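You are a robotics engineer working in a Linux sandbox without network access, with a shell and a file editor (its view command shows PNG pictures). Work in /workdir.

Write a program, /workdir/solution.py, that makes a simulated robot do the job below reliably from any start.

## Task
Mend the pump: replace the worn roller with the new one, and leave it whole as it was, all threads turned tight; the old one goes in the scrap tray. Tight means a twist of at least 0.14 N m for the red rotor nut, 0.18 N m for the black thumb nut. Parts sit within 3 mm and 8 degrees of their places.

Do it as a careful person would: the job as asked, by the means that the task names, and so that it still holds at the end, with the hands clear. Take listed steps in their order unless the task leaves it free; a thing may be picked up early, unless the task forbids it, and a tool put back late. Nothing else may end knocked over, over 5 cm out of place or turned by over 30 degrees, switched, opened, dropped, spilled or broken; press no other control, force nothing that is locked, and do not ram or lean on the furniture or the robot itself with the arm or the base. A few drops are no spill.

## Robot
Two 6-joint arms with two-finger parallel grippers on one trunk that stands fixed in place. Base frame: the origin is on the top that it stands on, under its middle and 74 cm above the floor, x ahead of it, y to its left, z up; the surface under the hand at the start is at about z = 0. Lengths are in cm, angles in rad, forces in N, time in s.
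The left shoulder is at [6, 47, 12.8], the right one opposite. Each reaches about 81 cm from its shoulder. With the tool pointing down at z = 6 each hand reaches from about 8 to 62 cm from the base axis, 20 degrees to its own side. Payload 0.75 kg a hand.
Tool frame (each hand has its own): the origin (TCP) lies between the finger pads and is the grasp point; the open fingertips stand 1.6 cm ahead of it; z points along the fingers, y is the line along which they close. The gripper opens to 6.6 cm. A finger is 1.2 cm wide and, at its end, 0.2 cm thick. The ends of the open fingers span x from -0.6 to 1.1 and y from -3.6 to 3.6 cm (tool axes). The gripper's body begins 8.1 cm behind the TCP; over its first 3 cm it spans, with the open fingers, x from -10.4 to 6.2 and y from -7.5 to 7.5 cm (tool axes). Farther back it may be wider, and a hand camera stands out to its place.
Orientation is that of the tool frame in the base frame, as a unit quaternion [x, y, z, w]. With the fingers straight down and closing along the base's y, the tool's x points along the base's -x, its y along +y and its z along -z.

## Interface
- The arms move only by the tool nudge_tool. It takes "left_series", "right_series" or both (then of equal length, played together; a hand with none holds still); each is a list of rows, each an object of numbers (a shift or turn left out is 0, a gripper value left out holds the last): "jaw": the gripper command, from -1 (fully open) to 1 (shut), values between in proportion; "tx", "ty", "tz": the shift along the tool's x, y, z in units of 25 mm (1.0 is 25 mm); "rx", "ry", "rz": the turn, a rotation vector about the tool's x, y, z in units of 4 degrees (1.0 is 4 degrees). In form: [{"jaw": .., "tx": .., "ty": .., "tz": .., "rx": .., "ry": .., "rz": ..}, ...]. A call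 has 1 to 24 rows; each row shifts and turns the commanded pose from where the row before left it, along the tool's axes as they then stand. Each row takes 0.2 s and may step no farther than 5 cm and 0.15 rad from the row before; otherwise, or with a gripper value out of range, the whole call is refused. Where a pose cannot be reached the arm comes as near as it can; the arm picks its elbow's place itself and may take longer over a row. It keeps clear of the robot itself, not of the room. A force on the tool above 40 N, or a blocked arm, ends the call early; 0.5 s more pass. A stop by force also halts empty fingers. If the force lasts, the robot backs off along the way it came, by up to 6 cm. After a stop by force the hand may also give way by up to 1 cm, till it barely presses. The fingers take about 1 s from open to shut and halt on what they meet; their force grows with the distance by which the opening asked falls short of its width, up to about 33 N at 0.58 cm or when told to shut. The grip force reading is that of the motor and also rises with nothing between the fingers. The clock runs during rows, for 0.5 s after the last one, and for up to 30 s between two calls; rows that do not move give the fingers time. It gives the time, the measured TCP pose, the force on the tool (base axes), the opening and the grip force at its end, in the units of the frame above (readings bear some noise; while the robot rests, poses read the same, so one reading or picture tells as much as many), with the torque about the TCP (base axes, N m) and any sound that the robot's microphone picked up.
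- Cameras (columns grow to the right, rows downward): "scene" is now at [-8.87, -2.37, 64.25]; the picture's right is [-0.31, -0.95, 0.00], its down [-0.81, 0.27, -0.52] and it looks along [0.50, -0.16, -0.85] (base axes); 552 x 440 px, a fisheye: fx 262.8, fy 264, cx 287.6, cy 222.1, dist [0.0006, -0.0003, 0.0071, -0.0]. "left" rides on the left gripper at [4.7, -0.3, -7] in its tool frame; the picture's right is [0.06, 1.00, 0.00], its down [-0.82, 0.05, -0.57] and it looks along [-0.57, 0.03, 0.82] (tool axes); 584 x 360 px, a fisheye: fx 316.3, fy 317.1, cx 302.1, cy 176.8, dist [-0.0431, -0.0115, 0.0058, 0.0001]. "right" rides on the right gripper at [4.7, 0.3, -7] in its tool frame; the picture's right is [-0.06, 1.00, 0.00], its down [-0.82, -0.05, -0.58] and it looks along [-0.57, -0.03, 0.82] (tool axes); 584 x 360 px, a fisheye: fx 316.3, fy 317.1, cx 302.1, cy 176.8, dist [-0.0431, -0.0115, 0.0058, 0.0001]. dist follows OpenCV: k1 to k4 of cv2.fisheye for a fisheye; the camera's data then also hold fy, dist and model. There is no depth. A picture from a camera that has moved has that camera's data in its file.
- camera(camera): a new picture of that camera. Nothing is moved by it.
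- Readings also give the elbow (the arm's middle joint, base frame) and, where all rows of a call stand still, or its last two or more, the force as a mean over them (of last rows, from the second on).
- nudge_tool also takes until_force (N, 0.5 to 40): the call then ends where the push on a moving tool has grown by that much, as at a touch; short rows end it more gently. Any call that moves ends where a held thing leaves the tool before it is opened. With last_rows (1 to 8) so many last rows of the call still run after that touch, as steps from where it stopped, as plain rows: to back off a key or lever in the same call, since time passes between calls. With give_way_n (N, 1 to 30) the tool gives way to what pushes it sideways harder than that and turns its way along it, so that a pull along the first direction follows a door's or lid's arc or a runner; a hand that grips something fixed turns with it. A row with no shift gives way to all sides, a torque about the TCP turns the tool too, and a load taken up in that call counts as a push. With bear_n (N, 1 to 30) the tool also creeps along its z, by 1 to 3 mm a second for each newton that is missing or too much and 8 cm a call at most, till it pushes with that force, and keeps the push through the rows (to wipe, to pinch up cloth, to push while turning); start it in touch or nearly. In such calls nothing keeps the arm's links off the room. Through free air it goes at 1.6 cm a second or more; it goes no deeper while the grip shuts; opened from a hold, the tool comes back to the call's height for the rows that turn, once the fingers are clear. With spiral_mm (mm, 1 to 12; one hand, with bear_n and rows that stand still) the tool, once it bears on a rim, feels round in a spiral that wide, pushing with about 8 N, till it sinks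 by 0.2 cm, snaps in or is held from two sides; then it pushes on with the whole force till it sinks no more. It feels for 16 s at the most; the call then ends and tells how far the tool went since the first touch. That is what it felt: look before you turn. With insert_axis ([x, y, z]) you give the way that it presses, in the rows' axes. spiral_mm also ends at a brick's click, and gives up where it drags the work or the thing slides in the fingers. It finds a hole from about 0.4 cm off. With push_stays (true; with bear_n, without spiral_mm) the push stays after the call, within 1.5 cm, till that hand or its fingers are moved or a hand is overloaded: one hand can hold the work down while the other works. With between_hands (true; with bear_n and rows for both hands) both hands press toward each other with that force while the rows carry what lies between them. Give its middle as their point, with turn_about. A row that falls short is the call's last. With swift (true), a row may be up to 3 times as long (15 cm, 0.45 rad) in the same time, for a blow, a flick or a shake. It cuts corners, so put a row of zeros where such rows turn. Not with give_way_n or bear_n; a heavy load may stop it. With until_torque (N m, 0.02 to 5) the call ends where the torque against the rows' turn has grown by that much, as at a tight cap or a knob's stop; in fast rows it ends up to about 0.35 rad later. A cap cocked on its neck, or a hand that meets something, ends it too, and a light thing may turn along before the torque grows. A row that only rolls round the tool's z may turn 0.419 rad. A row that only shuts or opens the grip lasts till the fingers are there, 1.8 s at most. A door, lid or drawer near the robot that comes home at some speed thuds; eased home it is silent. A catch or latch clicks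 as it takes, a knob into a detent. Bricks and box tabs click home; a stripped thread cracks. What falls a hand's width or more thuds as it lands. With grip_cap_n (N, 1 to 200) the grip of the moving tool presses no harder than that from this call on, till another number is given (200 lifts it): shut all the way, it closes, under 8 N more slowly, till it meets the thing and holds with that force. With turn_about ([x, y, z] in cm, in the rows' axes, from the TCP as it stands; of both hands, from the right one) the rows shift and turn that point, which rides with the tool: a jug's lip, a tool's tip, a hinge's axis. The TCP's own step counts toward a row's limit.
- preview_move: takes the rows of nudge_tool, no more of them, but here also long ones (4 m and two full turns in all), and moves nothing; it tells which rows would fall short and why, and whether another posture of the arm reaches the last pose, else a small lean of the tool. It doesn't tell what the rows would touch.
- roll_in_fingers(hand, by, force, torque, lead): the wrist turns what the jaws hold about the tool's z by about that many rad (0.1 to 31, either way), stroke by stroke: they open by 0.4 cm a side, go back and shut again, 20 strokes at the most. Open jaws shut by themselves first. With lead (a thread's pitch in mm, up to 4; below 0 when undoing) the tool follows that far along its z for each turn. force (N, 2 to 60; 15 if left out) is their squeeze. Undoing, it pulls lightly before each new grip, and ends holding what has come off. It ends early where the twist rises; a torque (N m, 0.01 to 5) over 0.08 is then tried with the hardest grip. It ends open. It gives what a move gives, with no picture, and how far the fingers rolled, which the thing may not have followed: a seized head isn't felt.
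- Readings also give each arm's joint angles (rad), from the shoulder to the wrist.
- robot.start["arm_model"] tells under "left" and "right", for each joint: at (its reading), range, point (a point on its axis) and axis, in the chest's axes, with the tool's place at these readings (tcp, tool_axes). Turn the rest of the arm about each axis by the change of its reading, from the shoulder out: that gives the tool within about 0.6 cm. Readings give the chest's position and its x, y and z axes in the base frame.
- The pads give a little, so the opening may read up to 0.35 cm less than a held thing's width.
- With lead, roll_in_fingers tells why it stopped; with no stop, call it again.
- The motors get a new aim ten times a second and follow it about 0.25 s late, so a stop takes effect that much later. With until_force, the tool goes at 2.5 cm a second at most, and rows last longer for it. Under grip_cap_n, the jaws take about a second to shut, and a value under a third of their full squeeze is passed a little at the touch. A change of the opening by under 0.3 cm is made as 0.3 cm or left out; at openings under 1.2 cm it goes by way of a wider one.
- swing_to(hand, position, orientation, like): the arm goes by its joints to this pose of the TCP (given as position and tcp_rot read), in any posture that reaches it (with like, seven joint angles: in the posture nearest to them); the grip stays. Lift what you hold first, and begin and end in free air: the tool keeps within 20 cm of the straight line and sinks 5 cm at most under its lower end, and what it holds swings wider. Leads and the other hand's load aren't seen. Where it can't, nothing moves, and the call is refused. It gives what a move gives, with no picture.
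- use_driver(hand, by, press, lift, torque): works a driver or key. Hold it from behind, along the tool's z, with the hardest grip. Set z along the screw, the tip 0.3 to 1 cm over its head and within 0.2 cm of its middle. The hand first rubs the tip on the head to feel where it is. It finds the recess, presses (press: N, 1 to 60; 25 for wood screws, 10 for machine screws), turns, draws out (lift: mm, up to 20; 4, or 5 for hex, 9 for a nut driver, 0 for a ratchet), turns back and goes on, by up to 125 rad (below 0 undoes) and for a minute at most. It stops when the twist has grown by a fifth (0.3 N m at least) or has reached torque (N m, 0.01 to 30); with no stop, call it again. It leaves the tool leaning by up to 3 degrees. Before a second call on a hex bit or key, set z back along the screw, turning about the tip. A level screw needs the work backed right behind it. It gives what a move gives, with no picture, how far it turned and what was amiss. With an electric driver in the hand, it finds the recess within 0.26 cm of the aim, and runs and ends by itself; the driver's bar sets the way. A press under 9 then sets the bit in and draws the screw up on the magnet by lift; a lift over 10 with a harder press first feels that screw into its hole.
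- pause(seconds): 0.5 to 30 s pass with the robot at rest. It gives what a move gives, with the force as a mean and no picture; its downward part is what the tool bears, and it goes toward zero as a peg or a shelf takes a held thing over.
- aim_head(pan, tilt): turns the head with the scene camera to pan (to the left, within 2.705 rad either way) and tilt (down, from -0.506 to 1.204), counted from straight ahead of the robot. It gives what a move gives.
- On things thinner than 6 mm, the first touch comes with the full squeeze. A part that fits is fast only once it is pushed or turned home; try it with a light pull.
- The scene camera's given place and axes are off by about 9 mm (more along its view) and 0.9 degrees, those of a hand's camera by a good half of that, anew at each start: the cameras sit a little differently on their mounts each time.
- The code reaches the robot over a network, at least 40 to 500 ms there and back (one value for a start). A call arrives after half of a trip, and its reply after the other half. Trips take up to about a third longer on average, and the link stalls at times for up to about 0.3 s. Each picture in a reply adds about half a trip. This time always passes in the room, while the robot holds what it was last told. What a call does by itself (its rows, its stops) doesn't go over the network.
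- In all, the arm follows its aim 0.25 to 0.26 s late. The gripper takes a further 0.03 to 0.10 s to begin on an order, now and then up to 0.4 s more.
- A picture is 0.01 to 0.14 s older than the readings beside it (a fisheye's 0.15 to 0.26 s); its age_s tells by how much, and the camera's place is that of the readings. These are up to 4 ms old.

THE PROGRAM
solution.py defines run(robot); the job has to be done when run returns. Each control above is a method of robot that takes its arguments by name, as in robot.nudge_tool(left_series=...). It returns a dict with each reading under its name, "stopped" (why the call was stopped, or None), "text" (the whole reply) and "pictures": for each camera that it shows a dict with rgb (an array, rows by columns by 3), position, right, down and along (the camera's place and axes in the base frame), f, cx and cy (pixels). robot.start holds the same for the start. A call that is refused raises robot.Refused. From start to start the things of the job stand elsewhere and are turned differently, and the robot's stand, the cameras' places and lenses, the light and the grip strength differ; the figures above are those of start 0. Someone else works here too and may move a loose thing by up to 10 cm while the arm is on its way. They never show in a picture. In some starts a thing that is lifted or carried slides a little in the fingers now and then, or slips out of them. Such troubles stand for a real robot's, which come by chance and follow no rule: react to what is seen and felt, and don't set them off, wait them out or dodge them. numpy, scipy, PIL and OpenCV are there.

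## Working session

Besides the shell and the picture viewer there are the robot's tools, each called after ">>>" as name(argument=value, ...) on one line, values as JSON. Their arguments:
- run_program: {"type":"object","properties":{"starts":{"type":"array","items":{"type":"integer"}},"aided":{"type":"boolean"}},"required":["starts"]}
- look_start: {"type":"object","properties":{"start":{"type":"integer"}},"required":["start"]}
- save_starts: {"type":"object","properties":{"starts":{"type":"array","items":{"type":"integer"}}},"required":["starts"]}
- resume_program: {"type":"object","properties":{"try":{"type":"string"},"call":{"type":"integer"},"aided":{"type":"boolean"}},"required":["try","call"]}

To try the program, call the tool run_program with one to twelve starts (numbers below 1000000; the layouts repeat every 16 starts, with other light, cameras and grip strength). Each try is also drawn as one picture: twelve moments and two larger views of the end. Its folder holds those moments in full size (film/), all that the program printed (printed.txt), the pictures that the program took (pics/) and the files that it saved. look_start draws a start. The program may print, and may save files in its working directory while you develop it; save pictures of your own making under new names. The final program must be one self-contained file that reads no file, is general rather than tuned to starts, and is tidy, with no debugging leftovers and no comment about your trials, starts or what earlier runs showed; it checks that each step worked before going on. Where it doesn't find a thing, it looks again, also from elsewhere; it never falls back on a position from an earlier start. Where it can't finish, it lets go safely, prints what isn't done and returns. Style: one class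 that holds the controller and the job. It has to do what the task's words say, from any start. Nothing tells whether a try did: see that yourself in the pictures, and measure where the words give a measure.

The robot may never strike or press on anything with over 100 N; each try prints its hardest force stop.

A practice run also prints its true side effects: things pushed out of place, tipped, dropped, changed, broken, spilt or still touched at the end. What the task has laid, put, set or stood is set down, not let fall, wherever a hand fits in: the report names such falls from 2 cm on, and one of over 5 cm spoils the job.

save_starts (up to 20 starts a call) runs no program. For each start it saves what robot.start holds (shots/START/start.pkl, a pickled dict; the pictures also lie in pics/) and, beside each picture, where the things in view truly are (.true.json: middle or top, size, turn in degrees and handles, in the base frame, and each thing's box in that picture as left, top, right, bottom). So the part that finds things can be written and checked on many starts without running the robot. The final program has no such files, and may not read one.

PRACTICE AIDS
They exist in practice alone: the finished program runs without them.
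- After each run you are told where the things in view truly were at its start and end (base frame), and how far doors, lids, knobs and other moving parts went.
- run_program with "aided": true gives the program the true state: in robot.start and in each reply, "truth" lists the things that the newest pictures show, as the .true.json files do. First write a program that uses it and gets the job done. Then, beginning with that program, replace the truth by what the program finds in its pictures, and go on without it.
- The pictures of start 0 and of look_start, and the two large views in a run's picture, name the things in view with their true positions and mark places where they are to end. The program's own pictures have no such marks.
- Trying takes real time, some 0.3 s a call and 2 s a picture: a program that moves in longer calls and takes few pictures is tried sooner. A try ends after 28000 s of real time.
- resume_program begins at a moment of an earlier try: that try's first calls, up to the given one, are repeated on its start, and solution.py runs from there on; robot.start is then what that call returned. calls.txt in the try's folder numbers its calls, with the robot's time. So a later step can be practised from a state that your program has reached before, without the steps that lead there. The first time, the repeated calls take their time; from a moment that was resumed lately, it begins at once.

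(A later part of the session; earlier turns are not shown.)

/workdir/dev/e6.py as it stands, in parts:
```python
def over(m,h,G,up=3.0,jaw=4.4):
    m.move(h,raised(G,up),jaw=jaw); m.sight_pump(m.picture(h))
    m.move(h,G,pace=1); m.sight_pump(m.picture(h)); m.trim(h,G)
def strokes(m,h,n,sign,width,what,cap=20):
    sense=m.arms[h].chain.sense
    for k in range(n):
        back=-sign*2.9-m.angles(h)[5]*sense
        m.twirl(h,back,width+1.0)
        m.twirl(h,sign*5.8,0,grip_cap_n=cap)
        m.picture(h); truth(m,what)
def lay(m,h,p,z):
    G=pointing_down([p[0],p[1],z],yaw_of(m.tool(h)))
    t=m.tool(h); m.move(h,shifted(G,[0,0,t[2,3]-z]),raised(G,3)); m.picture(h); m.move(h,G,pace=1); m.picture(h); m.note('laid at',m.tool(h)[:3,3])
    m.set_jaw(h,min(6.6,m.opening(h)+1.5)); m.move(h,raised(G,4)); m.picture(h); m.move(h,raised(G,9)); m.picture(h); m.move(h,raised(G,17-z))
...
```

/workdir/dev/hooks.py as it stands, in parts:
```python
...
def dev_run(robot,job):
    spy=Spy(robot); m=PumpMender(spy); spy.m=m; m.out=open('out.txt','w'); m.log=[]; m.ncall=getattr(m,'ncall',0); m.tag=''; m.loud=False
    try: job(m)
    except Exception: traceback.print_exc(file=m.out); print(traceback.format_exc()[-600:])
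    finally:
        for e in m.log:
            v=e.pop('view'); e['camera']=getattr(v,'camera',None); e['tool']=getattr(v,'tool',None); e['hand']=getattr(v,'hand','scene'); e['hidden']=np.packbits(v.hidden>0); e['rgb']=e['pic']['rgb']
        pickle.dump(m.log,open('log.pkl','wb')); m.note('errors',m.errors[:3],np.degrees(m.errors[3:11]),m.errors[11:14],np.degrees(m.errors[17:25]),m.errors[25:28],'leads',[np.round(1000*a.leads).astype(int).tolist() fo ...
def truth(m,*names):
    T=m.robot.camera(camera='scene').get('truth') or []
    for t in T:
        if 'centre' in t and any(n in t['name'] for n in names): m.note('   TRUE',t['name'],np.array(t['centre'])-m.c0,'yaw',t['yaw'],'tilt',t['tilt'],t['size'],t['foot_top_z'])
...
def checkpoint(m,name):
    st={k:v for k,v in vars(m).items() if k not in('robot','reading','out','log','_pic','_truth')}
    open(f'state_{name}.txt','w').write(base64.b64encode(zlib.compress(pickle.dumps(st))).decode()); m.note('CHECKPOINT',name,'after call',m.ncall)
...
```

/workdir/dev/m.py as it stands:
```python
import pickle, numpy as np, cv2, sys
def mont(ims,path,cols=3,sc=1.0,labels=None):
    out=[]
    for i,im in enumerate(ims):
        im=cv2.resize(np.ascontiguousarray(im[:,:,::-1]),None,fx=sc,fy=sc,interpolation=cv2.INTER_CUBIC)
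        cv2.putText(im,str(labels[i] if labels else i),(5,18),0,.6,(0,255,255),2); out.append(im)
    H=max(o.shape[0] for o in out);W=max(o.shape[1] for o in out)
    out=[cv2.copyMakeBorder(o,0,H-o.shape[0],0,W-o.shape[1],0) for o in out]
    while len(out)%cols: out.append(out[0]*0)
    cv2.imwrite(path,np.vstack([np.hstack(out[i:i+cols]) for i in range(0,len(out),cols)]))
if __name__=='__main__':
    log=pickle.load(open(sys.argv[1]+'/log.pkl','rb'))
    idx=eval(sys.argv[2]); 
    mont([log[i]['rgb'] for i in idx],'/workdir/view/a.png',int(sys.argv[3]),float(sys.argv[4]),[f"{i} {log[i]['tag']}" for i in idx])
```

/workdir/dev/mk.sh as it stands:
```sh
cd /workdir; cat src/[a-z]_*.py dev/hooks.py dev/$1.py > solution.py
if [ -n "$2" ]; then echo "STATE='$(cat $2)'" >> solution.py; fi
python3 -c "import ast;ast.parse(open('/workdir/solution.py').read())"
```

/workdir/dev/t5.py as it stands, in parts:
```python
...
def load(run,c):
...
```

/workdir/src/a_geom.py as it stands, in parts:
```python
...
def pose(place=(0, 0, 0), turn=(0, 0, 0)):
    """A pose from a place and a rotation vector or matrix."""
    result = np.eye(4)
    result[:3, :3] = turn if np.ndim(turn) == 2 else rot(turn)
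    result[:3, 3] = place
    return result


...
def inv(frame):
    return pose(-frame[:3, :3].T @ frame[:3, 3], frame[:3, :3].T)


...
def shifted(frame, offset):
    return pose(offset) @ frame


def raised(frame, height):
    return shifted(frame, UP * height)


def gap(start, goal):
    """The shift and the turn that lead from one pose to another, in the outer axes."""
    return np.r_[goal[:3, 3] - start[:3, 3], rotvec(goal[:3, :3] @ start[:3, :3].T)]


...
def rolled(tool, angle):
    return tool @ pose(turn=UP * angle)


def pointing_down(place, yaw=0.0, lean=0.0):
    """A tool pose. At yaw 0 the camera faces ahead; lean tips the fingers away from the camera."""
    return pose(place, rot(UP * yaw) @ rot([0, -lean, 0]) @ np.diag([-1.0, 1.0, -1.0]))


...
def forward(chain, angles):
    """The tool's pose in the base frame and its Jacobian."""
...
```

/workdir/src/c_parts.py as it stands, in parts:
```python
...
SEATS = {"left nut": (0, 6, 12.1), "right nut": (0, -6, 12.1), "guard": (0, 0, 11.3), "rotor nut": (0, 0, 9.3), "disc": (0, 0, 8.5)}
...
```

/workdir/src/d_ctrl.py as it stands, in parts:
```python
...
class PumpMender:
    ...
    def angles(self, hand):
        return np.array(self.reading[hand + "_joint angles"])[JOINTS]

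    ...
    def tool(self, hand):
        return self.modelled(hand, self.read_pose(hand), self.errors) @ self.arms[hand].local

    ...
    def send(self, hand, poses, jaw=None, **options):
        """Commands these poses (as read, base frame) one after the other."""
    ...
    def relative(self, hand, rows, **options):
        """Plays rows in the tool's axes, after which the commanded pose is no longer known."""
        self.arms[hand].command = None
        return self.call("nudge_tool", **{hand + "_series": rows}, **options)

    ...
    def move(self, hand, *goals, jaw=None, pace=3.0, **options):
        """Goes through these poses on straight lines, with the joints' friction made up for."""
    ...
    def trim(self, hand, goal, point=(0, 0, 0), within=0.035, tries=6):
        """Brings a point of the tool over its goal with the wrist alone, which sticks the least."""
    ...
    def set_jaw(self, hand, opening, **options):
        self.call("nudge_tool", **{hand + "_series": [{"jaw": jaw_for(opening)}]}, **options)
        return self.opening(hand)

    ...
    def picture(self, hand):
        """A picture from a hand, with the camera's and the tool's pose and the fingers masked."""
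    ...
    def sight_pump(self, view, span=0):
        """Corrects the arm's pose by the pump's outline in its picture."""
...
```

View /workdir/view/a.png

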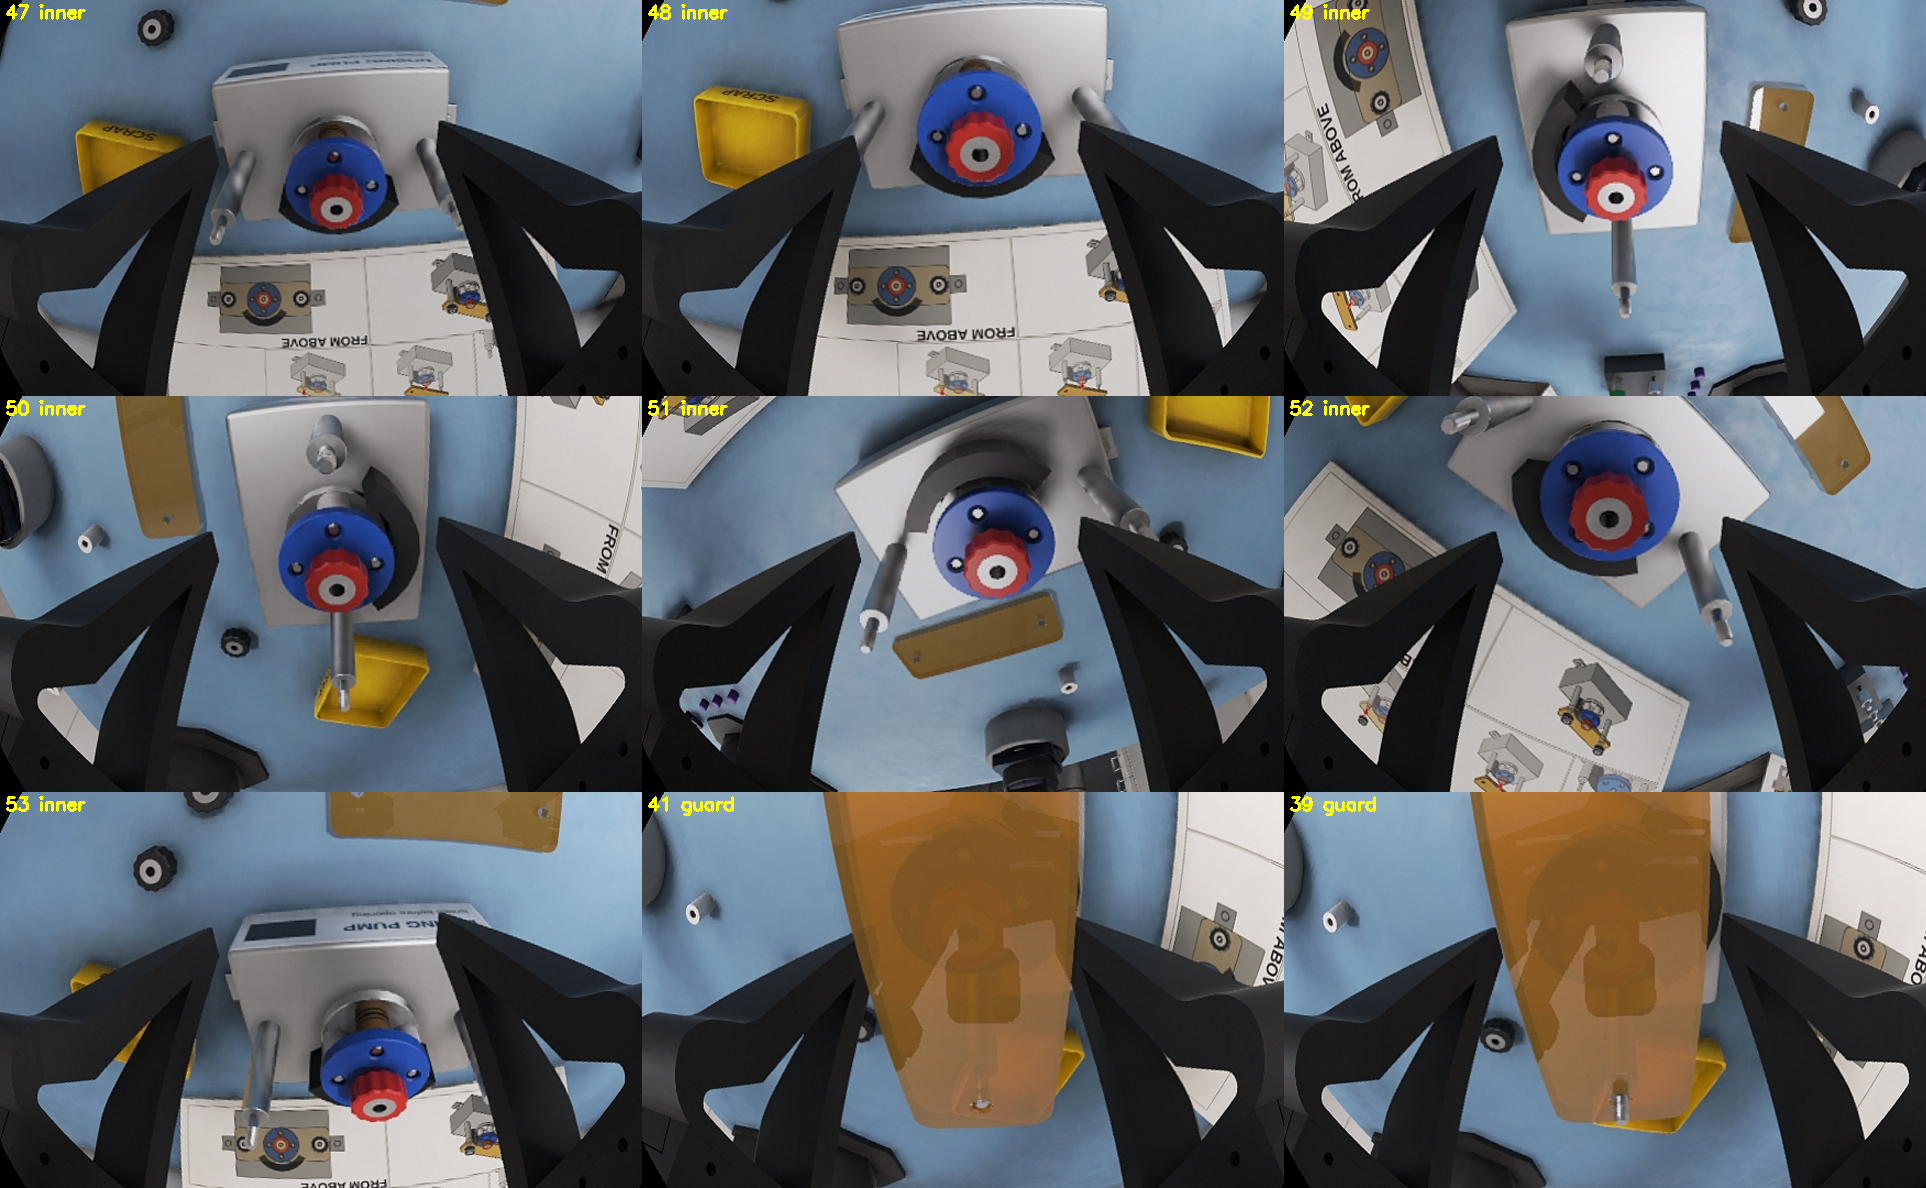

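```bash
cd /workdir; python3 - <<'E'
s=open('dev/e6.py').read()
s=s[:s.index('def job')]
s+='''
def again(m,h,G,back=0.03,n=3,lab=''):
    arm=m.arms[h]; aim=m.aim(h); q=m.angles(h)
    aim[:3]=q[:3]+arm.leads.mean(0)[:3]; aim[5]=q[5]
    aim[3:5]=q[3:5]+np.array([.003,.004]); out=[]
    for k in range(n):
        e=gap(m.tool(h),G); J=forward(arm.chain,m.angles(h))[1]
        aim[3:5]+=np.linalg.solve(J[:2,3:5],e[:2])
        b=np.array([0,0,0,1,1,0])*back
        m.send(h,[forward(arm.chain,aim-b*f)[0] for f in (1,1,.5,0,0)])
        out.append(np.round(10*gap(m.tool(h),G)[:3],1).tolist()); 
    m.note('again',lab,out,np.round(1000*(m.aim(h)-m.angles(h))))
def job(m):
    h='right'; rng=np.random.default_rng(0)
    for back in (.02,.035):
      for k in range(4):
        G=pointing_down([rng.uniform(-3,4),rng.uniform(-3,7),16.5],rng.uniform(-1,1)); m.move(h,raised(G,3),G); m.note('first',np.round(10*gap(m.tool(h),G)[:3],1))
        again(m,h,G,back,4,back)
        aim=m.aim(h); t0=m.tool(h); q0=m.angles(h)
        m.send(h,[forward(m.arms[h].chain,aim+np.array([0,d,0,0,0,0]))[0] for d in (.015,.02,.025,.03,.035,.04,.04)])
        m.note('  shoulder',np.round(10*gap(t0,m.tool(h))[:3],1),np.round(1000*(m.angles(h)-q0)))
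    name='rotor nut'; G=pointing_down(np.array(SEATS[name])+[0,0,2.2]); m.tag=name
    m.move(h,raised(G,5)); over(m,h,G); m.loud=True
    strokes(m,h,7,-1,2.8,'red')
    m.fitted.discard(name)
    m.move(h,raised(m.tool(h),1.0),pace=.5); m.picture(h); truth(m,'red','steel')
    m.move(h,raised(m.tool(h),5.0),pace=1); m.picture(h); m.loud=False
    m.move(h,pointing_down(m.tool(h)[:3,3],0)); m.picture(h)
    lay(m,h,(-16,-16),1.9); truth(m,'red')
    m.tag='disc'
    for p,yaw in (([-3,0,16],0),([0,-3,16],1.57)):
        m.move(h,pointing_down(p,yaw)); m.sight_pump(m.picture(h))
    G=pointing_down([0,0,10.1],-.8); m.move(h,raised(G,6)); over(m,h,G,jaw=6.6); m.loud=True
    m.set_jaw(h,0,grip_cap_n=20); m.picture(h); m.fitted.discard('disc')
    m.move(h,raised(G,1),pace=.5); m.picture(h); truth(m,'disc'); m.move(h,raised(G,3),pace=1); m.picture(h); m.move(h,raised(G,7),pace=1); m.picture(h); truth(m,'disc'); m.loud=False
    lay(m,h,(-3,17),1.8); truth(m,'disc')
    m.tag='inner'
    for p,yaw in (([-6,0,16],0),([-2,0,13],0),([0,-2,15.5],1.57),([0,2,15.5],-1.57),([2,0,15],2.8),([0,0,12],0.8),([-9,-2,11],0)):
        m.move(h,raised(m.tool(h),17-m.tool(h)[2,3]),pointing_down(p[:2]+[17],yaw),pointing_down(p,yaw)); m.sight_pump(m.picture(h))
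    truth(m,'roller','steel')
    m.move(h,raised(m.tool(h),6),pointing_down([-3,0,17],0))
    checkpoint(m,'c')
def run(robot): dev_run(robot,job)
'''
open('dev/e7.py','w').write(s)
E
sh dev/mk.sh e7 runs/007_start1/state_b.txt; tail -3 runs/007_start1/calls.txt | cut -c1-200
```

```text
173 290.2 s camera
174 290.6 s camera
175 292.3 s nudge_tool
```

>>> resume_program(try="007_start1", call=175, aided=true)

```text
start 1: the program ran to its end; ended at 516 s after 121 calls; force stops 0; side effects: pump disc is still touched; picture: runs/008_start1/film.png
truly, at the start (base frame, cm): steel rotor middle [29.7, -7.0, 7.3], turned -90.0 degrees; roller middle [8.6, -7.2, 1.1], turned -86.0 degrees; blue rotor disc middle [29.7, -7.0, 8.9], turned -90.0 degrees; amber pump guard middle [29.7, -7.0, 11.7], turned -90.0 degrees; black thumb nut middle [29.7, -1.0, 13.0], turned -90.0 degrees; black thumb nut middle [29.7, -13.0, 13.0], turned -90.0 degrees; worn roller middle [27.8, -7.0, 7.3], turned -90.0 degrees; scrap tray top [31.8, -25.9, 0.4], turned -110.0 degrees; yellow piston middle [32.2, 39.8, 4.0], turned 90.0 degrees; filling nozzle middle [27.2, 39.8, 3.4], turned 90.0 degrees; red piston middle [32.2, 35.0, 4.0], turned 90.0 degrees; filling nozzle middle [27.2, 35.0, 3.4], turned 90.0 degrees; scrap tray middle [31.8, -25.9, 1.4], turned -110.0 degrees; green piston middle [32.2, 30.2, 4.0], turned 90.0 degrees; filling nozzle middle [27.2, 30.2, 3.4], turned 90.0 degrees; purple nozzle cap middle [19.7, 46.0, 0.8], turned 90.0 degrees
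truly, at the end (base frame, cm): steel rotor middle [29.7, -7.0, 7.3], turned -90.0 degrees; roller middle [8.6, -7.2, 1.1], turned -86.0 degrees; roller middle [29.7, -8.9, 7.3], turned -90.0 degrees; roller middle [29.7, -5.1, 7.3], turned -90.0 degrees; blue rotor disc middle [29.8, -7.1, 16.1], turned -90.0 degrees; amber pump guard middle [17.2, -0.9, 0.4], turned -92.0 degrees; red rotor nut middle [13.3, -22.7, 0.9], turned -167.0 degrees; black thumb nut middle [15.7, -15.0, 0.9], turned -167.0 degrees; black thumb nut middle [19.8, -19.4, 0.9], turned -165.0 degrees; worn roller middle [27.8, -7.0, 7.3], turned -90.0 degrees; scrap tray top [31.8, -25.9, 0.4], turned -110.0 degrees; filling nozzle middle [27.2, 30.2, 3.4], turned 90.0 degrees; filling nozzle middle [27.2, 35.0, 3.4], turned 90.0 degrees; green piston middle [32.2, 30.2, 4.0], turned 90.0 degrees; red piston middle [32.2, 35.0, 4.0], turned 90.0 degrees; leaflet middle [52.7, -5.0, 13.3], turned -89.0 degrees
ution.py", line 705, in dev_run
    try: job(m)
         ~~~^^^
  File "solution.py", line 784, in job
    lay(m,h,(-3,17),1.8); truth(m,'disc')
    ~~~^^^^^^^^^^^^^^^^^
  File "solution.py", line 747, in lay
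    t=m.tool(h); m.move(h,shifted(G,[0,0,t[2,3]-z]),raised(G,3)); m.picture(h); m.move(h,G,pace=1); m.picture(h); m.note('laid at',m.tool(h)[:3,3])
                 ~~~~~~^^^^^^^^^^^^^^^^^^^^^^^^^^^^^^^^^^^^^^^^^
  File "solution.py", line 553, in move
    raise RuntimeError(f"the {hand} arm can't reach {np.round(goal[:3, 3], 1)}")
RuntimeError: the right arm can't reach [-3.  17.  16.9]
```

```bash
cd /workdir; ls runs; grep -v "local\|learn\|trim\|{} t" runs/008*/out.txt | cut -c1-170
```

```text
002_start0
003_start0
004_start14
004_start7
005_start7
006_start14
007_start1
008_start1
[176] first [-0.7  0.1 -5. ]
[180] again 0.02 [[-0.4, -0.1, -5.5], [0.8, -0.4, -5.9], [-0.3, 0.4, -6.0], [0.3, -0.8, -6.2]] [ -1. -26.  -1.   1.   3. -17.]
[181]   shoulder [ -0.2   0.3 -10.8] [ 0. 22. -2.  0.  4.  0.]
[182] first [ 0.5 -0.7  4. ]
[186] again 0.02 [[-0.2, 0.3, 2.7], [-0.3, -1.3, 2.4], [-0.2, -0.2, 3.0], [0.5, 2.1, 2.9]] [ -2. -26.  -0.   6.  -3. -17.]
[187]   shoulder [ -0.4   1.6 -11. ] [ 0. 22. -2.  6. -2.  0.]
[188] first [ 1.  -0.2  1.4]
[192] again 0.02 [[0.1, -0.1, -0.7], [0.2, 0.1, -0.8], [-0.5, -0.2, -0.7], [-0.0, -0.6, 1.0]] [ -2. -26.   2.   1.   5. -16.]
[193]   shoulder [ -0.4  -0.7 -13.5] [ 0. 28. -1. -2.  8.  0.]
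[194] first [-0.8  0.2  5.1]
[198] again 0.02 [[0.6, 1.3, 2.4], [-0.4, -1.6, 3.9], [0.2, 1.2, 5.0], [0.5, 0.2, 4.7]] [ -2. -27.   2.   4.  -5. -18.]
[199]   shoulder [  0.    1.3 -11.1] [ 0. 19.  4.  3. -5.  0.]
[200] first [ 0.7  0.4 -1.2]
[204] again 0.035 [[-0.6, -0.1, -1.0], [1.8, 0.7, 0.3], [1.3, 0.6, 0.3], [-0.1, 0.9, 0.3]] [ -6. -25. -10.   4.  -3. -19.]
[205]   shoulder [ 0.5  1.9 -7. ] [ 0. 16.  0.  3. -5.  0.]
[206] first [ 1.8 -0.7 -5. ]
[210] again 0.035 [[0.0, -0.2, -5.9], [0.4, -0.3, -7.5], [-0.2, 0.8, -7.7], [-0.4, -0.6, -9.4]] [ -2. -29.  13.   5.  -7. -15.]
[211]   shoulder [ -0.4   0.8 -14.3] [ 2. 25.  5.  1. -2.  0.]
[212] first [-1.1 -0.2 -3. ]
[216] again 0.035 [[0.8, -0.0, -3.2], [-0.3, 0.7, -3.6], [0.4, -1.3, -4.0], [-0.5, 0.6, -3.4]] [ -4. -26.  -1.   5.   2. -21.]
[217]   shoulder [-0.4  0.8 -8.7] [ 0. 19.  0.  2.  1.  0.]
[218] first [-0.2  0.5  2.2]
[222] again 0.035 [[1.0, 1.3, 1.6], [-0.7, -1.2, 1.5], [-0.0, 0.6, 1.6], [0.6, -0.2, 0.6]] [ -2. -27.   3.   2.  -2. -18.]
[223]   shoulder [  0.1   0.4 -10.5] [ 2. 17.  6.  2. -2.  0.]
[230]   > nudge_tool right {'grip_cap_n': 20} t 404.7 at [-0.13 -0.09 11.42] F [-3.3, -3.2, 4.7] Tz 0.0 w 2.62 18.8  
[232]    TRUE red rotor nut [ 0.   0.  10.3] yaw -118.0 tilt 0 [2.8, 2.8, 1.8] [9.4, 11.2]
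[232]    TRUE red piston [ 2.5 42.   4. ] yaw 90.0 tilt 0 [2.2, 2.2, 7.1] [0.4, 7.5]
[234]   > nudge_tool right {'grip_cap_n': 20} t 414.4 at [-0.24 -0.19 11.27] F [-3.8, -3.6, 9.6] Tz -0.05 w 2.65 19.4  
[236]    TRUE red rotor nut [ 0.   0.  10.4] yaw -147.0 tilt 0 [2.8, 2.8, 1.8] [9.5, 11.3]
[236]    TRUE red piston [ 2.5 42.   4. ] yaw 90.0 tilt 0 [2.2, 2.2, 7.1] [0.4, 7.5]
[238]   > nudge_tool right {'grip_cap_n': 20} t 423.8 at [-0.14 -0.07 11.22] F [0.9, 1.0, 7.8] Tz -0.1 w 2.62 18.6  
[240]    TRUE red rotor nut [ 0.   0.  10.5] yaw -177.0 tilt 0 [2.8, 2.8, 1.8] [9.6, 11.4]
[240]    TRUE red piston [ 2.5 42.   4. ] yaw 90.0 tilt 0 [2.2, 2.2, 7.1] [0.4, 7.5]
[242]   > nudge_tool right {'grip_cap_n': 20} t 433.4 at [-0.17 -0.12 11.21] F [-1.6, -1.4, 3.8] Tz 0.0 w 2.65 18.3  
[244]    TRUE red rotor nut [ 0.   0.  10.6] yaw 153.0 tilt 0 [2.8, 2.8, 1.8] [9.6, 11.5]
[244]    TRUE red piston [ 2.5 42.   4. ] yaw 90.0 tilt 0 [2.2, 2.2, 7.1] [0.4, 7.5]
[246]   > nudge_tool right {'grip_cap_n': 20} t 442.9 at [-0.16 -0.12 11.21] F [-3.1, -2.2, 2.0] Tz 0.0 w 2.65 19.1  
[248]    TRUE red rotor nut [ 0.   0.  10.6] yaw 124.0 tilt 0 [2.8, 2.8, 1.8] [9.7, 11.5]
[248]    TRUE red piston [ 2.5 42.   4. ] yaw 90.0 tilt 0 [2.2, 2.2, 7.1] [0.4, 7.5]
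[250]   > nudge_tool right {'grip_cap_n': 20} t 452.6 at [-0.14 -0.08 11.18] F [0.8, 3.4, 5.6] Tz -0.01 w 2.62 17.5  
[252]    TRUE red rotor nut [ 0.   0.  10.7] yaw 93.0 tilt 0 [2.8, 2.8, 1.8] [9.8, 11.6]
[252]    TRUE red piston [ 2.5 42.   4. ] yaw 90.0 tilt 0 [2.2, 2.2, 7.1] [0.4, 7.5]
[254]   > nudge_tool right {'grip_cap_n': 20} t 462.2 at [-0.19 -0.14 11.14] F [-0.2, 1.7, 5.3] Tz 0.01 w 2.65 18.8  
[256]    TRUE red rotor nut [ 0.   0.  10.8] yaw 63.0 tilt 0 [2.8, 2.8, 1.8] [9.9, 11.7]
[256]    TRUE red piston [ 2.5 42.   4. ] yaw 90.0 tilt 0 [2.2, 2.2, 7.1] [0.4, 7.5]
[259]    TRUE steel rotor [0.  0.  7.3] yaw -90.0 tilt 0 [5.6, 5.6, 3.7] [5.4, 9.1]
[259]    TRUE red rotor nut [ 0.1 -0.2 11.8] yaw 63.0 tilt 0 [2.8, 2.8, 1.8] [10.9, 12.8]
[259]    TRUE red piston [ 2.5 42.   4. ] yaw 90.0 tilt 0 [2.2, 2.2, 7.1] [0.4, 7.5]
[268] laid at [-16.31 -15.62   2.07]
[275]    TRUE red rotor nut [-16.4 -15.7   0.9] yaw -167.0 tilt 0 [2.8, 2.8, 1.8] [0.0, 1.8]
[275]    TRUE red piston [ 2.5 42.   4. ] yaw 90.0 tilt 0 [2.2, 2.2, 7.1] [0.4, 7.5]
[287]   > nudge_tool right {'grip_cap_n': 20} t 508.4 at [-0.07  0.03  9.71] F [-0.7, -2.9, 0.8] Tz 0.01 w 5.46 19.0  
[291]    TRUE blue rotor disc [ 0.1  0.  10. ] yaw -90.0 tilt 1 [5.4, 5.4, 0.8] [9.5, 10.4]
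[296]    TRUE blue rotor disc [ 0.1 -0.1 16.1] yaw -90.0 tilt 0 [5.4, 5.4, 0.8] [15.7, 16.5]
Traceback (most recent call last):
  File "solution.py", line 705, in dev_run
    try: job(m)
         ~~~^^^
  File "solution.py", line 784, in job
    lay(m,h,(-3,17),1.8); truth(m,'disc')
    ~~~^^^^^^^^^^^^^^^^^
  File "solution.py", line 747, in lay
    t=m.tool(h); m.move(h,shifted(G,[0,0,t[2,3]-z]),raised(G,3)); m.picture(h); m.move(h,G,pace=1); m.picture(h); m.note('laid at',m.tool(h)[:3,3])
                 ~~~~~~^^^^^^^^^^^^^^^^^^^^^^^^^^^^^^^^^^^^^^^^^
  File "solution.py", line 553, in move
    raise RuntimeError(f"the {hand} arm can't reach {np.round(goal[:3, 3], 1)}")
RuntimeError: the right arm can't reach [-3.  17.  16.9]
[296] errors [30.32 -6.43  0.01] [0. 0. 0. 0. 0. 0. 0. 0.] [0. 0. 0.] [-1.21  0.14 -0.1   4.54 -1.64 -2.18 -0.01  0.04] [ 0.13  0.01 -0.21] leads [[[-4, -36, -10, -4, -6,
```

```bash
cd /workdir; python3 - <<'E'
import pickle
log=pickle.load(open('runs/008_start1/log.pkl','rb'))
print([(i,e['tag']) for i,e in enumerate(log) if i==0 or log[i-1]['tag']!=e['tag']],len(log))
E
python3 dev/m.py runs/008_start1 "[1,2,9,10,13,16,17,19,20,21,22,23]" 3 1.1
```

```text
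[(0, 'rotor nut'), (16, 'disc')] 24
```

View /workdir/view/a.png

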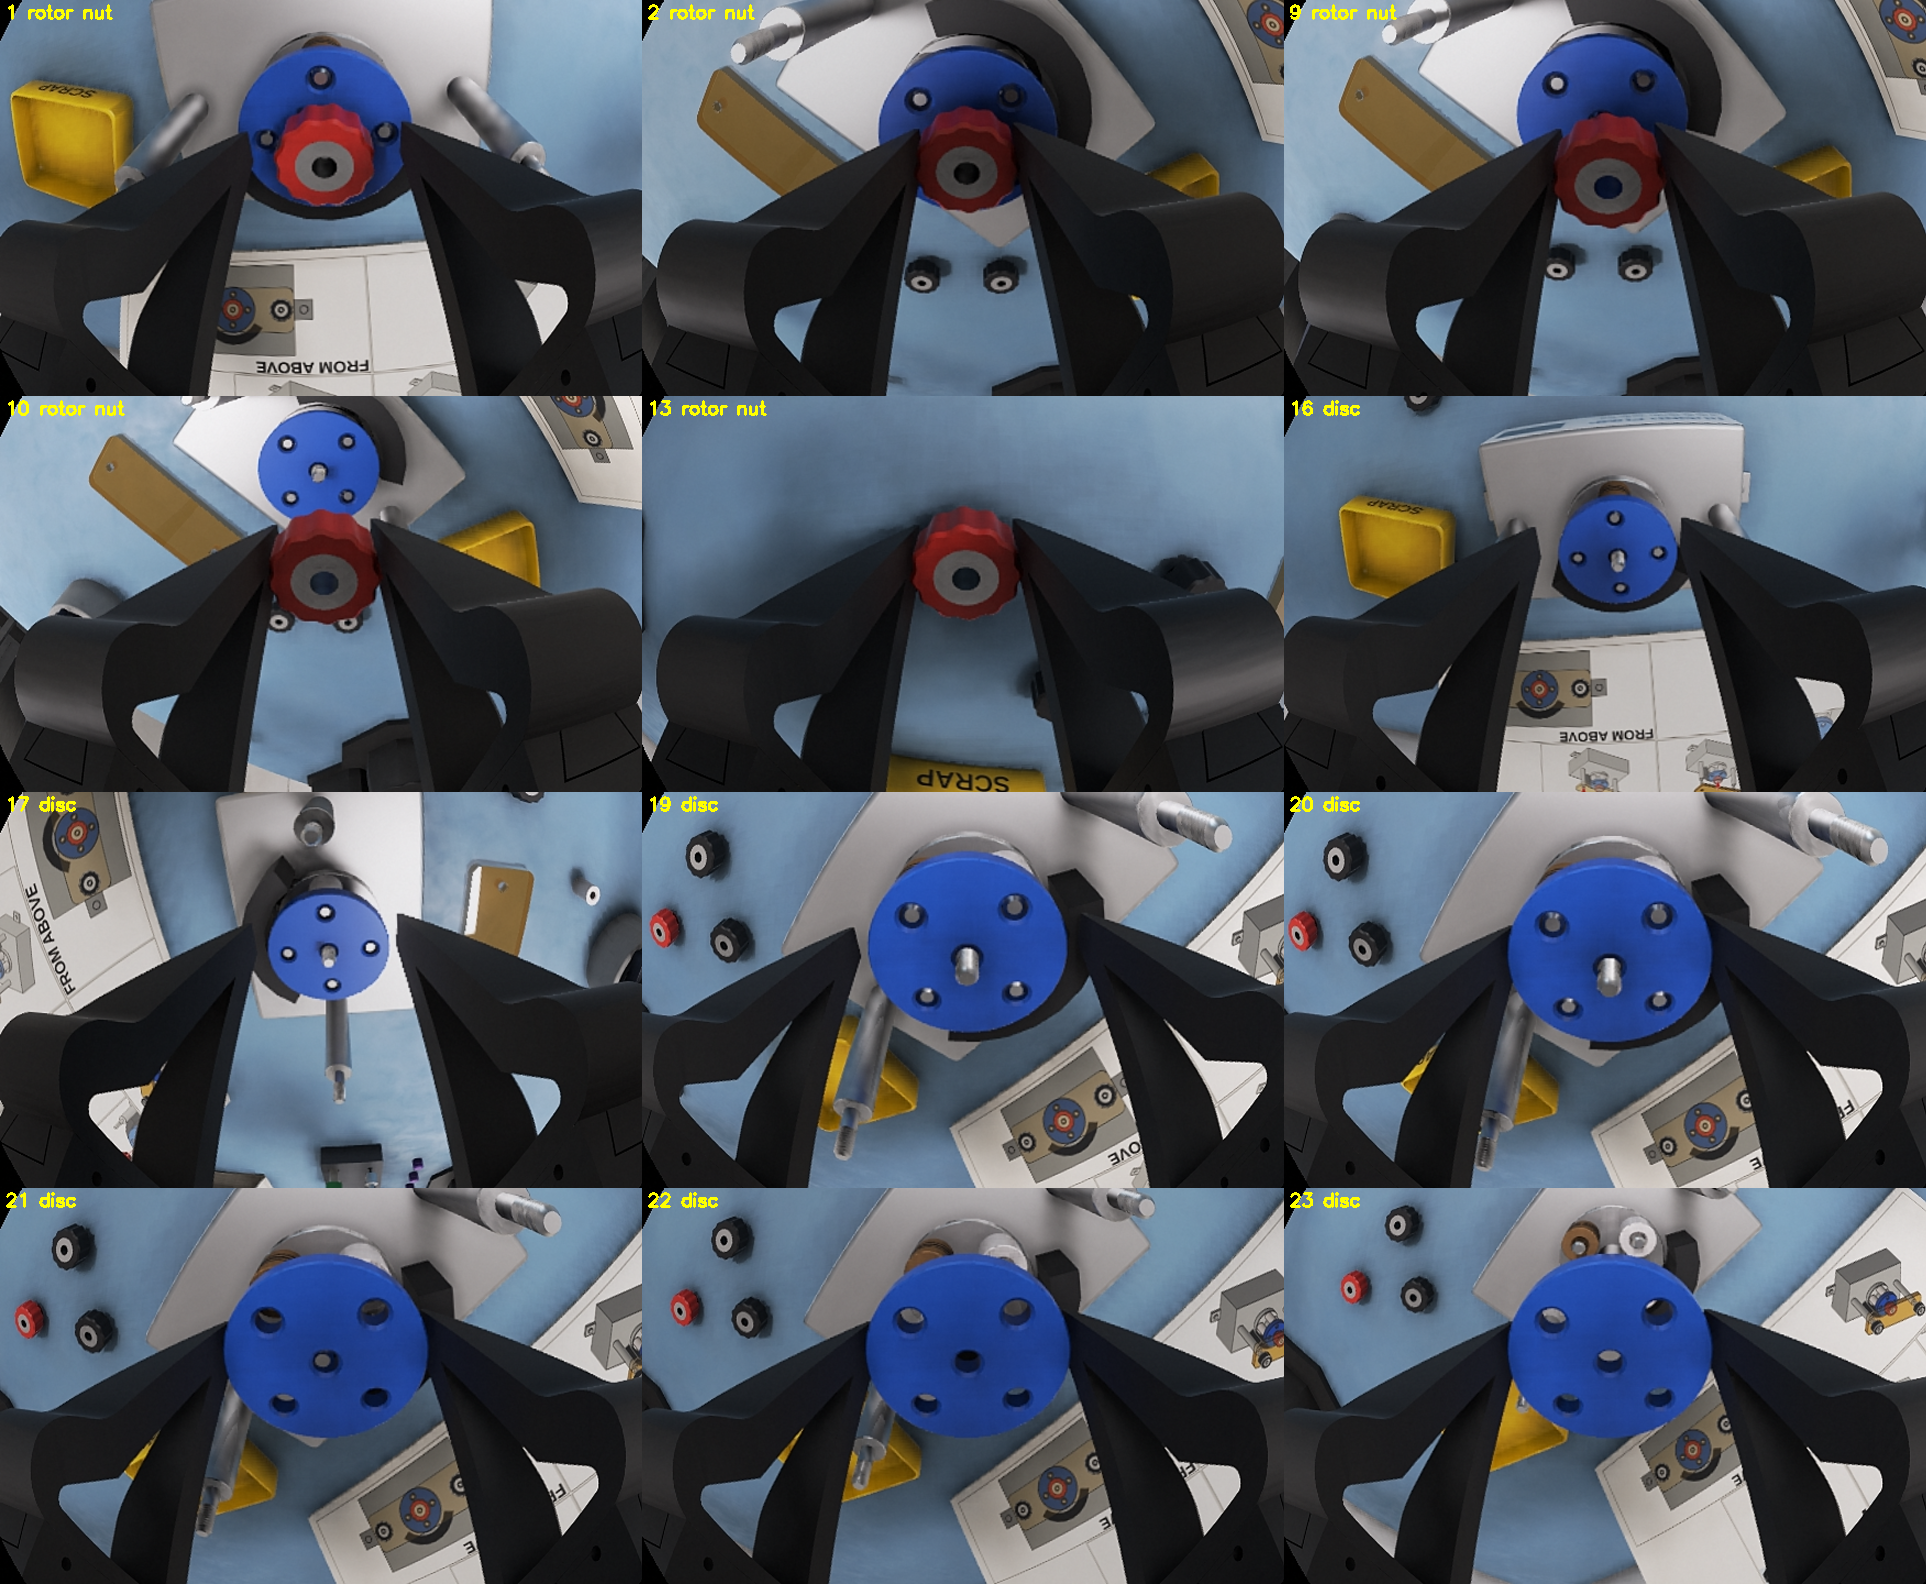

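```bash
cd /workdir; python3 - <<'E'
import pickle,zlib,base64,numpy as np
st=pickle.loads(zlib.decompress(base64.b64decode(open('runs/007_start1/state_b.txt').read())))
log=pickle.load(open('runs/008_start1/log.pkl','rb'))
st['errors']=log[-1]['errors']; st['fitted']=set(); st['ncall']=296; st['arms']['right'].command=None; st['arms']['right'].local=np.eye(4)
st['T_grip']=log[20]['tool']
open('runs/008_start1/state_x.txt','w').write(base64.b64encode(zlib.compress(pickle.dumps(st))).decode())
p='dev/hooks.py'; s=open(p).read()
s=s.replace("    finally:\n","    finally:\n        checkpoint(m,'end')\n")
open(p,'w').write(s)
s=open('dev/e6.py').read()
s=s[:s.index('def job')]
s+='''
def where(m,name):
    for t in m.robot.camera(camera='scene')['truth']+m.robot.camera(camera='right')['truth']:
        if t['name']==name and 'centre' in t and t['foot_top_z'][0]<1: return np.array(t['centre'])-m.c0
def trial(m,h,G,off,hover,what,yaw=0,spiral=True):
    g=rolled(shifted(G,np.r_[off,0]),yaw)
    m.move(h,raised(g,hover+1.0),raised(g,hover),pace=1); m.trim(h,raised(g,hover),within=.05,tries=3); e0=gap(G,m.tool(h))
    m.move(h,raised(g,-.4),pace=.3); e1=gap(G,m.tool(h))
    m.note('TRIAL',what,off,yaw,'hover',np.round(10*e0[:3],1),'end',np.round(10*e1[:3],1),np.round(np.degrees(e1[3:]),1),m.reading[h+'_ft_force']); truth(m,what)
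    if e1[2]>.25 and spiral:
        m.picture(h); m.relative(h,[{}]*2,bear_n=8,spiral_mm=4); e1=gap(G,m.tool(h)); m.note('  after spiral',np.round(10*e1[:3],1),np.round(np.degrees(e1[3:]),1)); truth(m,what); m.picture(h)
def job(m):
    h='right'; G=m.T_grip; m.tag='disc'
    for off,yaw in (([0,0],0),([.12,0],0),([0,.2],0),([-.3,0],0),([0,0],.06),([0,0],-.12)):
        trial(m,h,G,off,2.2,'disc',yaw); truth(m,'steel'); m.move(h,raised(m.tool(h),2.5),pace=.7)
    m.move(h,raised(G,7)); lay(m,h,(-1,12.5),1.8); truth(m,'disc')
    m.tag='inner'
    for p,yaw in (([-6,0,16],0),([-2,0,13],0),([0,-2,15.5],1.57),([0,2,15.5],-1.57),([2,0,15],2.8),([0,0,13],0.8)):
        m.move(h,raised(m.tool(h),17-m.tool(h)[2,3]),pointing_down(p[:2]+[17],yaw),pointing_down(p,yaw)); m.sight_pump(m.picture(h))
    m.tag='roller'; G=pointing_down([-1.65,0,8.9]); m.move(h,raised(m.tool(h),3),raised(G,7)); over(m,h,G,jaw=2.7)
    m.set_jaw(h,0,grip_cap_n=20); m.picture(h); G=m.tool(h)
    m.move(h,raised(G,4),pace=1); m.picture(h); truth(m,'worn')
    for off in ([0,0],[-.12,0],[0,.2],[-.3,0]):
        trial(m,h,G,off,3.4,'worn'); m.move(h,raised(m.tool(h),3.6),pace=.7)
    m.move(h,raised(G,8)); lay(m,h,(2.1,-18.9),3.1); truth(m,'worn')
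    m.tag='empty'; m.move(h,pointing_down([-3,0,17]),pointing_down([-3,0,13])); m.picture(h); m.move(h,pointing_down([-3,0,17]))
    checkpoint(m,'c')
def run(robot): dev_run(robot,job)
'''
open('dev/e8.py','w').write(s)
E
sh dev/mk.sh e8 runs/008_start1/state_x.txt; tail -2 runs/008_start1/calls.txt | cut -c1-200
```

```text
295 515.6 s camera
296 516.0 s camera
```

>>> resume_program(try="008_start1", call=296, aided=true)

```text
start 1: the program ran to its end; ended at 592 s after 45 calls; force stops 0; side effects: pump disc is still touched; picture: runs/009_start1/film.png
truly, at the start (base frame, cm): steel rotor middle [29.7, -7.0, 7.3], turned -90.0 degrees; roller middle [8.6, -7.2, 1.1], turned -86.0 degrees; blue rotor disc middle [29.7, -7.0, 8.9], turned -90.0 degrees; amber pump guard middle [29.7, -7.0, 11.7], turned -90.0 degrees; black thumb nut middle [29.7, -1.0, 13.0], turned -90.0 degrees; black thumb nut middle [29.7, -13.0, 13.0], turned -90.0 degrees; worn roller middle [27.8, -7.0, 7.3], turned -90.0 degrees; scrap tray top [31.8, -25.9, 0.4], turned -110.0 degrees; yellow piston middle [32.2, 39.8, 4.0], turned 90.0 degrees; filling nozzle middle [27.2, 39.8, 3.4], turned 90.0 degrees; red piston middle [32.2, 35.0, 4.0], turned 90.0 degrees; filling nozzle middle [27.2, 35.0, 3.4], turned 90.0 degrees; scrap tray middle [31.8, -25.9, 1.4], turned -110.0 degrees; green piston middle [32.2, 30.2, 4.0], turned 90.0 degrees; filling nozzle middle [27.2, 30.2, 3.4], turned 90.0 degrees; purple nozzle cap middle [19.7, 46.0, 0.8], turned 90.0 degrees
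truly, at the end (base frame, cm): steel rotor middle [29.7, -7.0, 7.3], turned -92.0 degrees; roller middle [8.6, -7.2, 1.1], turned -86.0 degrees; roller middle [29.6, -8.9, 7.3], turned -92.0 degrees; roller middle [29.7, -5.1, 7.3], turned -92.0 degrees; blue rotor disc middle [29.8, -7.1, 16.2], turned -90.0 degrees; amber pump guard middle [17.2, -0.9, 0.4], turned -92.0 degrees; red rotor nut middle [13.3, -22.7, 0.9], turned -167.0 degrees; black thumb nut middle [15.7, -15.0, 0.9], turned -167.0 degrees; black thumb nut middle [19.8, -19.4, 0.9], turned -165.0 degrees; worn roller middle [27.8, -7.0, 7.3], turned -92.0 degrees; scrap tray top [31.8, -25.9, 0.4], turned -110.0 degrees; filling nozzle middle [27.2, 30.2, 3.4], turned 90.0 degrees; filling nozzle middle [27.2, 35.0, 3.4], turned 90.0 degrees; green piston middle [32.2, 30.2, 4.0], turned 90.0 degrees; red piston middle [32.2, 35.0, 4.0], turned 90.0 degrees; leaflet middle [52.7, -5.0, 13.3], turned -89.0 degrees
       ~~~^^^
  File "solution.py", line 765, in job
    m.move(h,raised(G,7)); lay(m,h,(-1,12.5),1.8); truth(m,'disc')
                           ~~~^^^^^^^^^^^^^^^^^^^
  File "solution.py", line 748, in lay
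    t=m.tool(h); m.move(h,shifted(G,[0,0,t[2,3]-z]),raised(G,3)); m.picture(h); m.move(h,G,pace=1); m.picture(h); m.note('laid at',m.tool(h)[:3,3])
                 ~~~~~~^^^^^^^^^^^^^^^^^^^^^^^^^^^^^^^^^^^^^^^^^
  File "solution.py", line 553, in move
    raise RuntimeError(f"the {hand} arm can't reach {np.round(goal[:3, 3], 1)}")
RuntimeError: the right arm can't reach [-1.  12.5 16.6]
```

```bash
cd /workdir; grep -v "local\|learn\|trim\|{} t" runs/009*/out.txt | cut -c1-250
```

```text
[302] TRIAL disc [0, 0] 0 hover [-0.3 -0.4 20. ] end [-0.7 -0.8 -0.1] [ 0.3 -0.1  0.3] [0.6, 4.3, 15.0]
[303]    TRUE blue rotor disc [0.  0.  8.9] yaw -90.0 tilt 0 [5.4, 5.4, 0.8] [8.4, 9.3]
[304]    TRUE steel rotor [0.  0.  7.3] yaw -90.0 tilt 0 [5.6, 5.6, 3.7] [5.4, 9.1]
[308] TRIAL disc [0.12, 0] 0 hover [ 1.3  0.2 21.1] end [-0.2 -0.1  0. ] [ 0.2 -0.2  0.3] [2.5, 3.4, 15.4]
[309]    TRUE blue rotor disc [0.1 0.  8.9] yaw -90.0 tilt 0 [5.4, 5.4, 0.8] [8.4, 9.3]
[310]    TRUE steel rotor [0.  0.  7.3] yaw -90.0 tilt 0 [5.6, 5.6, 3.7] [5.4, 9.1]
[314] TRIAL disc [0, 0.2] 0 hover [-0.2  2.2 25.8] end [-0.5  0.8 -0.3] [0.2 0.2 0.2] [-3.0, -1.9, 13.4]
[315]    TRUE blue rotor disc [0.  0.1 8.9] yaw -90.0 tilt 1 [5.4, 5.4, 0.8] [8.4, 9.4]
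[316]    TRUE steel rotor [0.  0.  7.3] yaw -90.0 tilt 0 [5.6, 5.6, 3.7] [5.4, 9.1]
[319] TRIAL disc [-0.3, 0] 0 hover [-3.3  0.  25.5] end [-1.1 -0.4 -0.9] [ 0.5 -0.1  0.2] [0.8, 2.7, 8.2]
[320]    TRUE blue rotor disc [0.  0.  8.9] yaw -90.0 tilt 1 [5.4, 5.4, 0.8] [8.4, 9.3]
[321]    TRUE steel rotor [0.  0.  7.3] yaw -90.0 tilt 0 [5.6, 5.6, 3.7] [5.4, 9.1]
[324] TRIAL disc [0, 0] 0.06 hover [-0.3 -0.2 23.4] end [-0.3  0.9 -0.6] [ 0.3 -0.3 -2.8] [-1.5, 1.8, 13.5]
[325]    TRUE blue rotor disc [0.  0.1 8.9] yaw -93.0 tilt 1 [5.4, 5.4, 0.8] [8.4, 9.4]
[326]    TRUE steel rotor [0.  0.  7.3] yaw -92.0 tilt 0 [5.6, 5.6, 3.7] [5.4, 9.1]
[332] TRIAL disc [0, 0] -0.12 hover [ 0.7  0.2 20.3] end [-0.5  0.8  4.2] [ 0.4 -0.3  7.3] [-0.3, -1.5, 17.5]
[333]    TRUE blue rotor disc [0.  0.1 9.5] yaw -83.0 tilt 0 [5.4, 5.4, 0.8] [9.1, 9.9]
[335]   > nudge_tool right {'bear_n': 8, 'spiral_mm': 4} t 586.3 at [-0.29  0.17  9.92] F [-0.9, -10.3, 11.9] Tz -0.02 w 5.46 18.7  the right tool went since the first touch: [-0.13, 0.03, -0.25]
[335]   after spiral [-1.9  0.9  2.1] [ 0.1 -1.3  6.2]
[336]    TRUE blue rotor disc [0.  0.1 9.5] yaw -84.0 tilt 2 [5.4, 5.4, 0.8] [9.0, 10.0]
[338]    TRUE steel rotor [0.  0.  7.3] yaw -93.0 tilt 0 [5.6, 5.6, 3.7] [5.4, 9.1]
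Traceback (most recent call last):
  File "solution.py", line 705, in dev_run
    try: job(m)
         ~~~^^^
  File "solution.py", line 765, in job
    m.move(h,raised(G,7)); lay(m,h,(-1,12.5),1.8); truth(m,'disc')
                           ~~~^^^^^^^^^^^^^^^^^^^
  File "solution.py", line 748, in lay
    t=m.tool(h); m.move(h,shifted(G,[0,0,t[2,3]-z]),raised(G,3)); m.picture(h); m.move(h,G,pace=1); m.picture(h); m.note('laid at',m.tool(h)[:3,3])
                 ~~~~~~^^^^^^^^^^^^^^^^^^^^^^^^^^^^^^^^^^^^^^^^^
  File "solution.py", line 553, in move
    raise RuntimeError(f"the {hand} arm can't reach {np.round(goal[:3, 3], 1)}")
RuntimeError: the right arm can't reach [-1.  12.5 16.6]
[341] CHECKPOINT end after call 341
[341] errors [30.32 -6.43  0.01] [0. 0. 0. 0. 0. 0. 0. 0.] [0. 0. 0.] [-1.21  0.14 -0.1   4.54 -1.64 -2.18 -0.01  0.04] [ 0.13  0.01 -0.21] leads [[[-4, -36, -10, -4, -6, -5], [3, 2, 4, 4, 7, 5]], [[-5, -44, -13, -3, -6, -14], [3, -8, 3, 4, 5, -3]]]
```

```bash
cd /workdir; python3 - <<'E'
s=open('dev/e8.py').read()
a=s.index("    for off,yaw in (([0,0],0)"); b=s.index("    m.move(h,raised(G,7)); lay")
s=s[:a]+s[b:]
s=s.replace("(-1,12.5)","(-9,-23)")
s=s.replace("    checkpoint(m,'c')\n",'''    checkpoint(m,'c')
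    m.tag='new'; p=np.array([-21.1,-.2,0]); G=pointing_down(p+[.25,0,2.7],0)
    m.move(h,raised(G,14),raised(G,7)); m.picture(h); m.move(h,raised(G,3),jaw=3.5); m.picture(h); m.move(h,G,pace=1); m.trim(h,G,within=.08); m.picture(h)
    m.set_jaw(h,0,grip_cap_n=20); m.picture(h); hold=inv(m.tool(h))@pose(p)
    m.move(h,raised(G,14)); m.picture(h); G=pose([-1.9,0,6.2])@inv(hold); G=pointing_down(G[:3,3]); m.move(h,raised(G,8)); m.picture(h)
    trial(m,h,G,[0,0],3.4,'roller'); m.set_jaw(h,2.6); m.move(h,raised(G,8),pace=1); m.picture(h)
    m.tag='disc'; m.move(h,pointing_down([-9,-23,17],-.8)); m.picture(h); truth(m,'disc','steel')
    checkpoint(m,'d')
''')
open('dev/e9.py','w').write(s)
E
sh dev/mk.sh e9 runs/009_start1/state_end.txt; tail -1 runs/009_start1/calls.txt | cut -c1-200
```

```text
341 591.7 s nudge_tool
```

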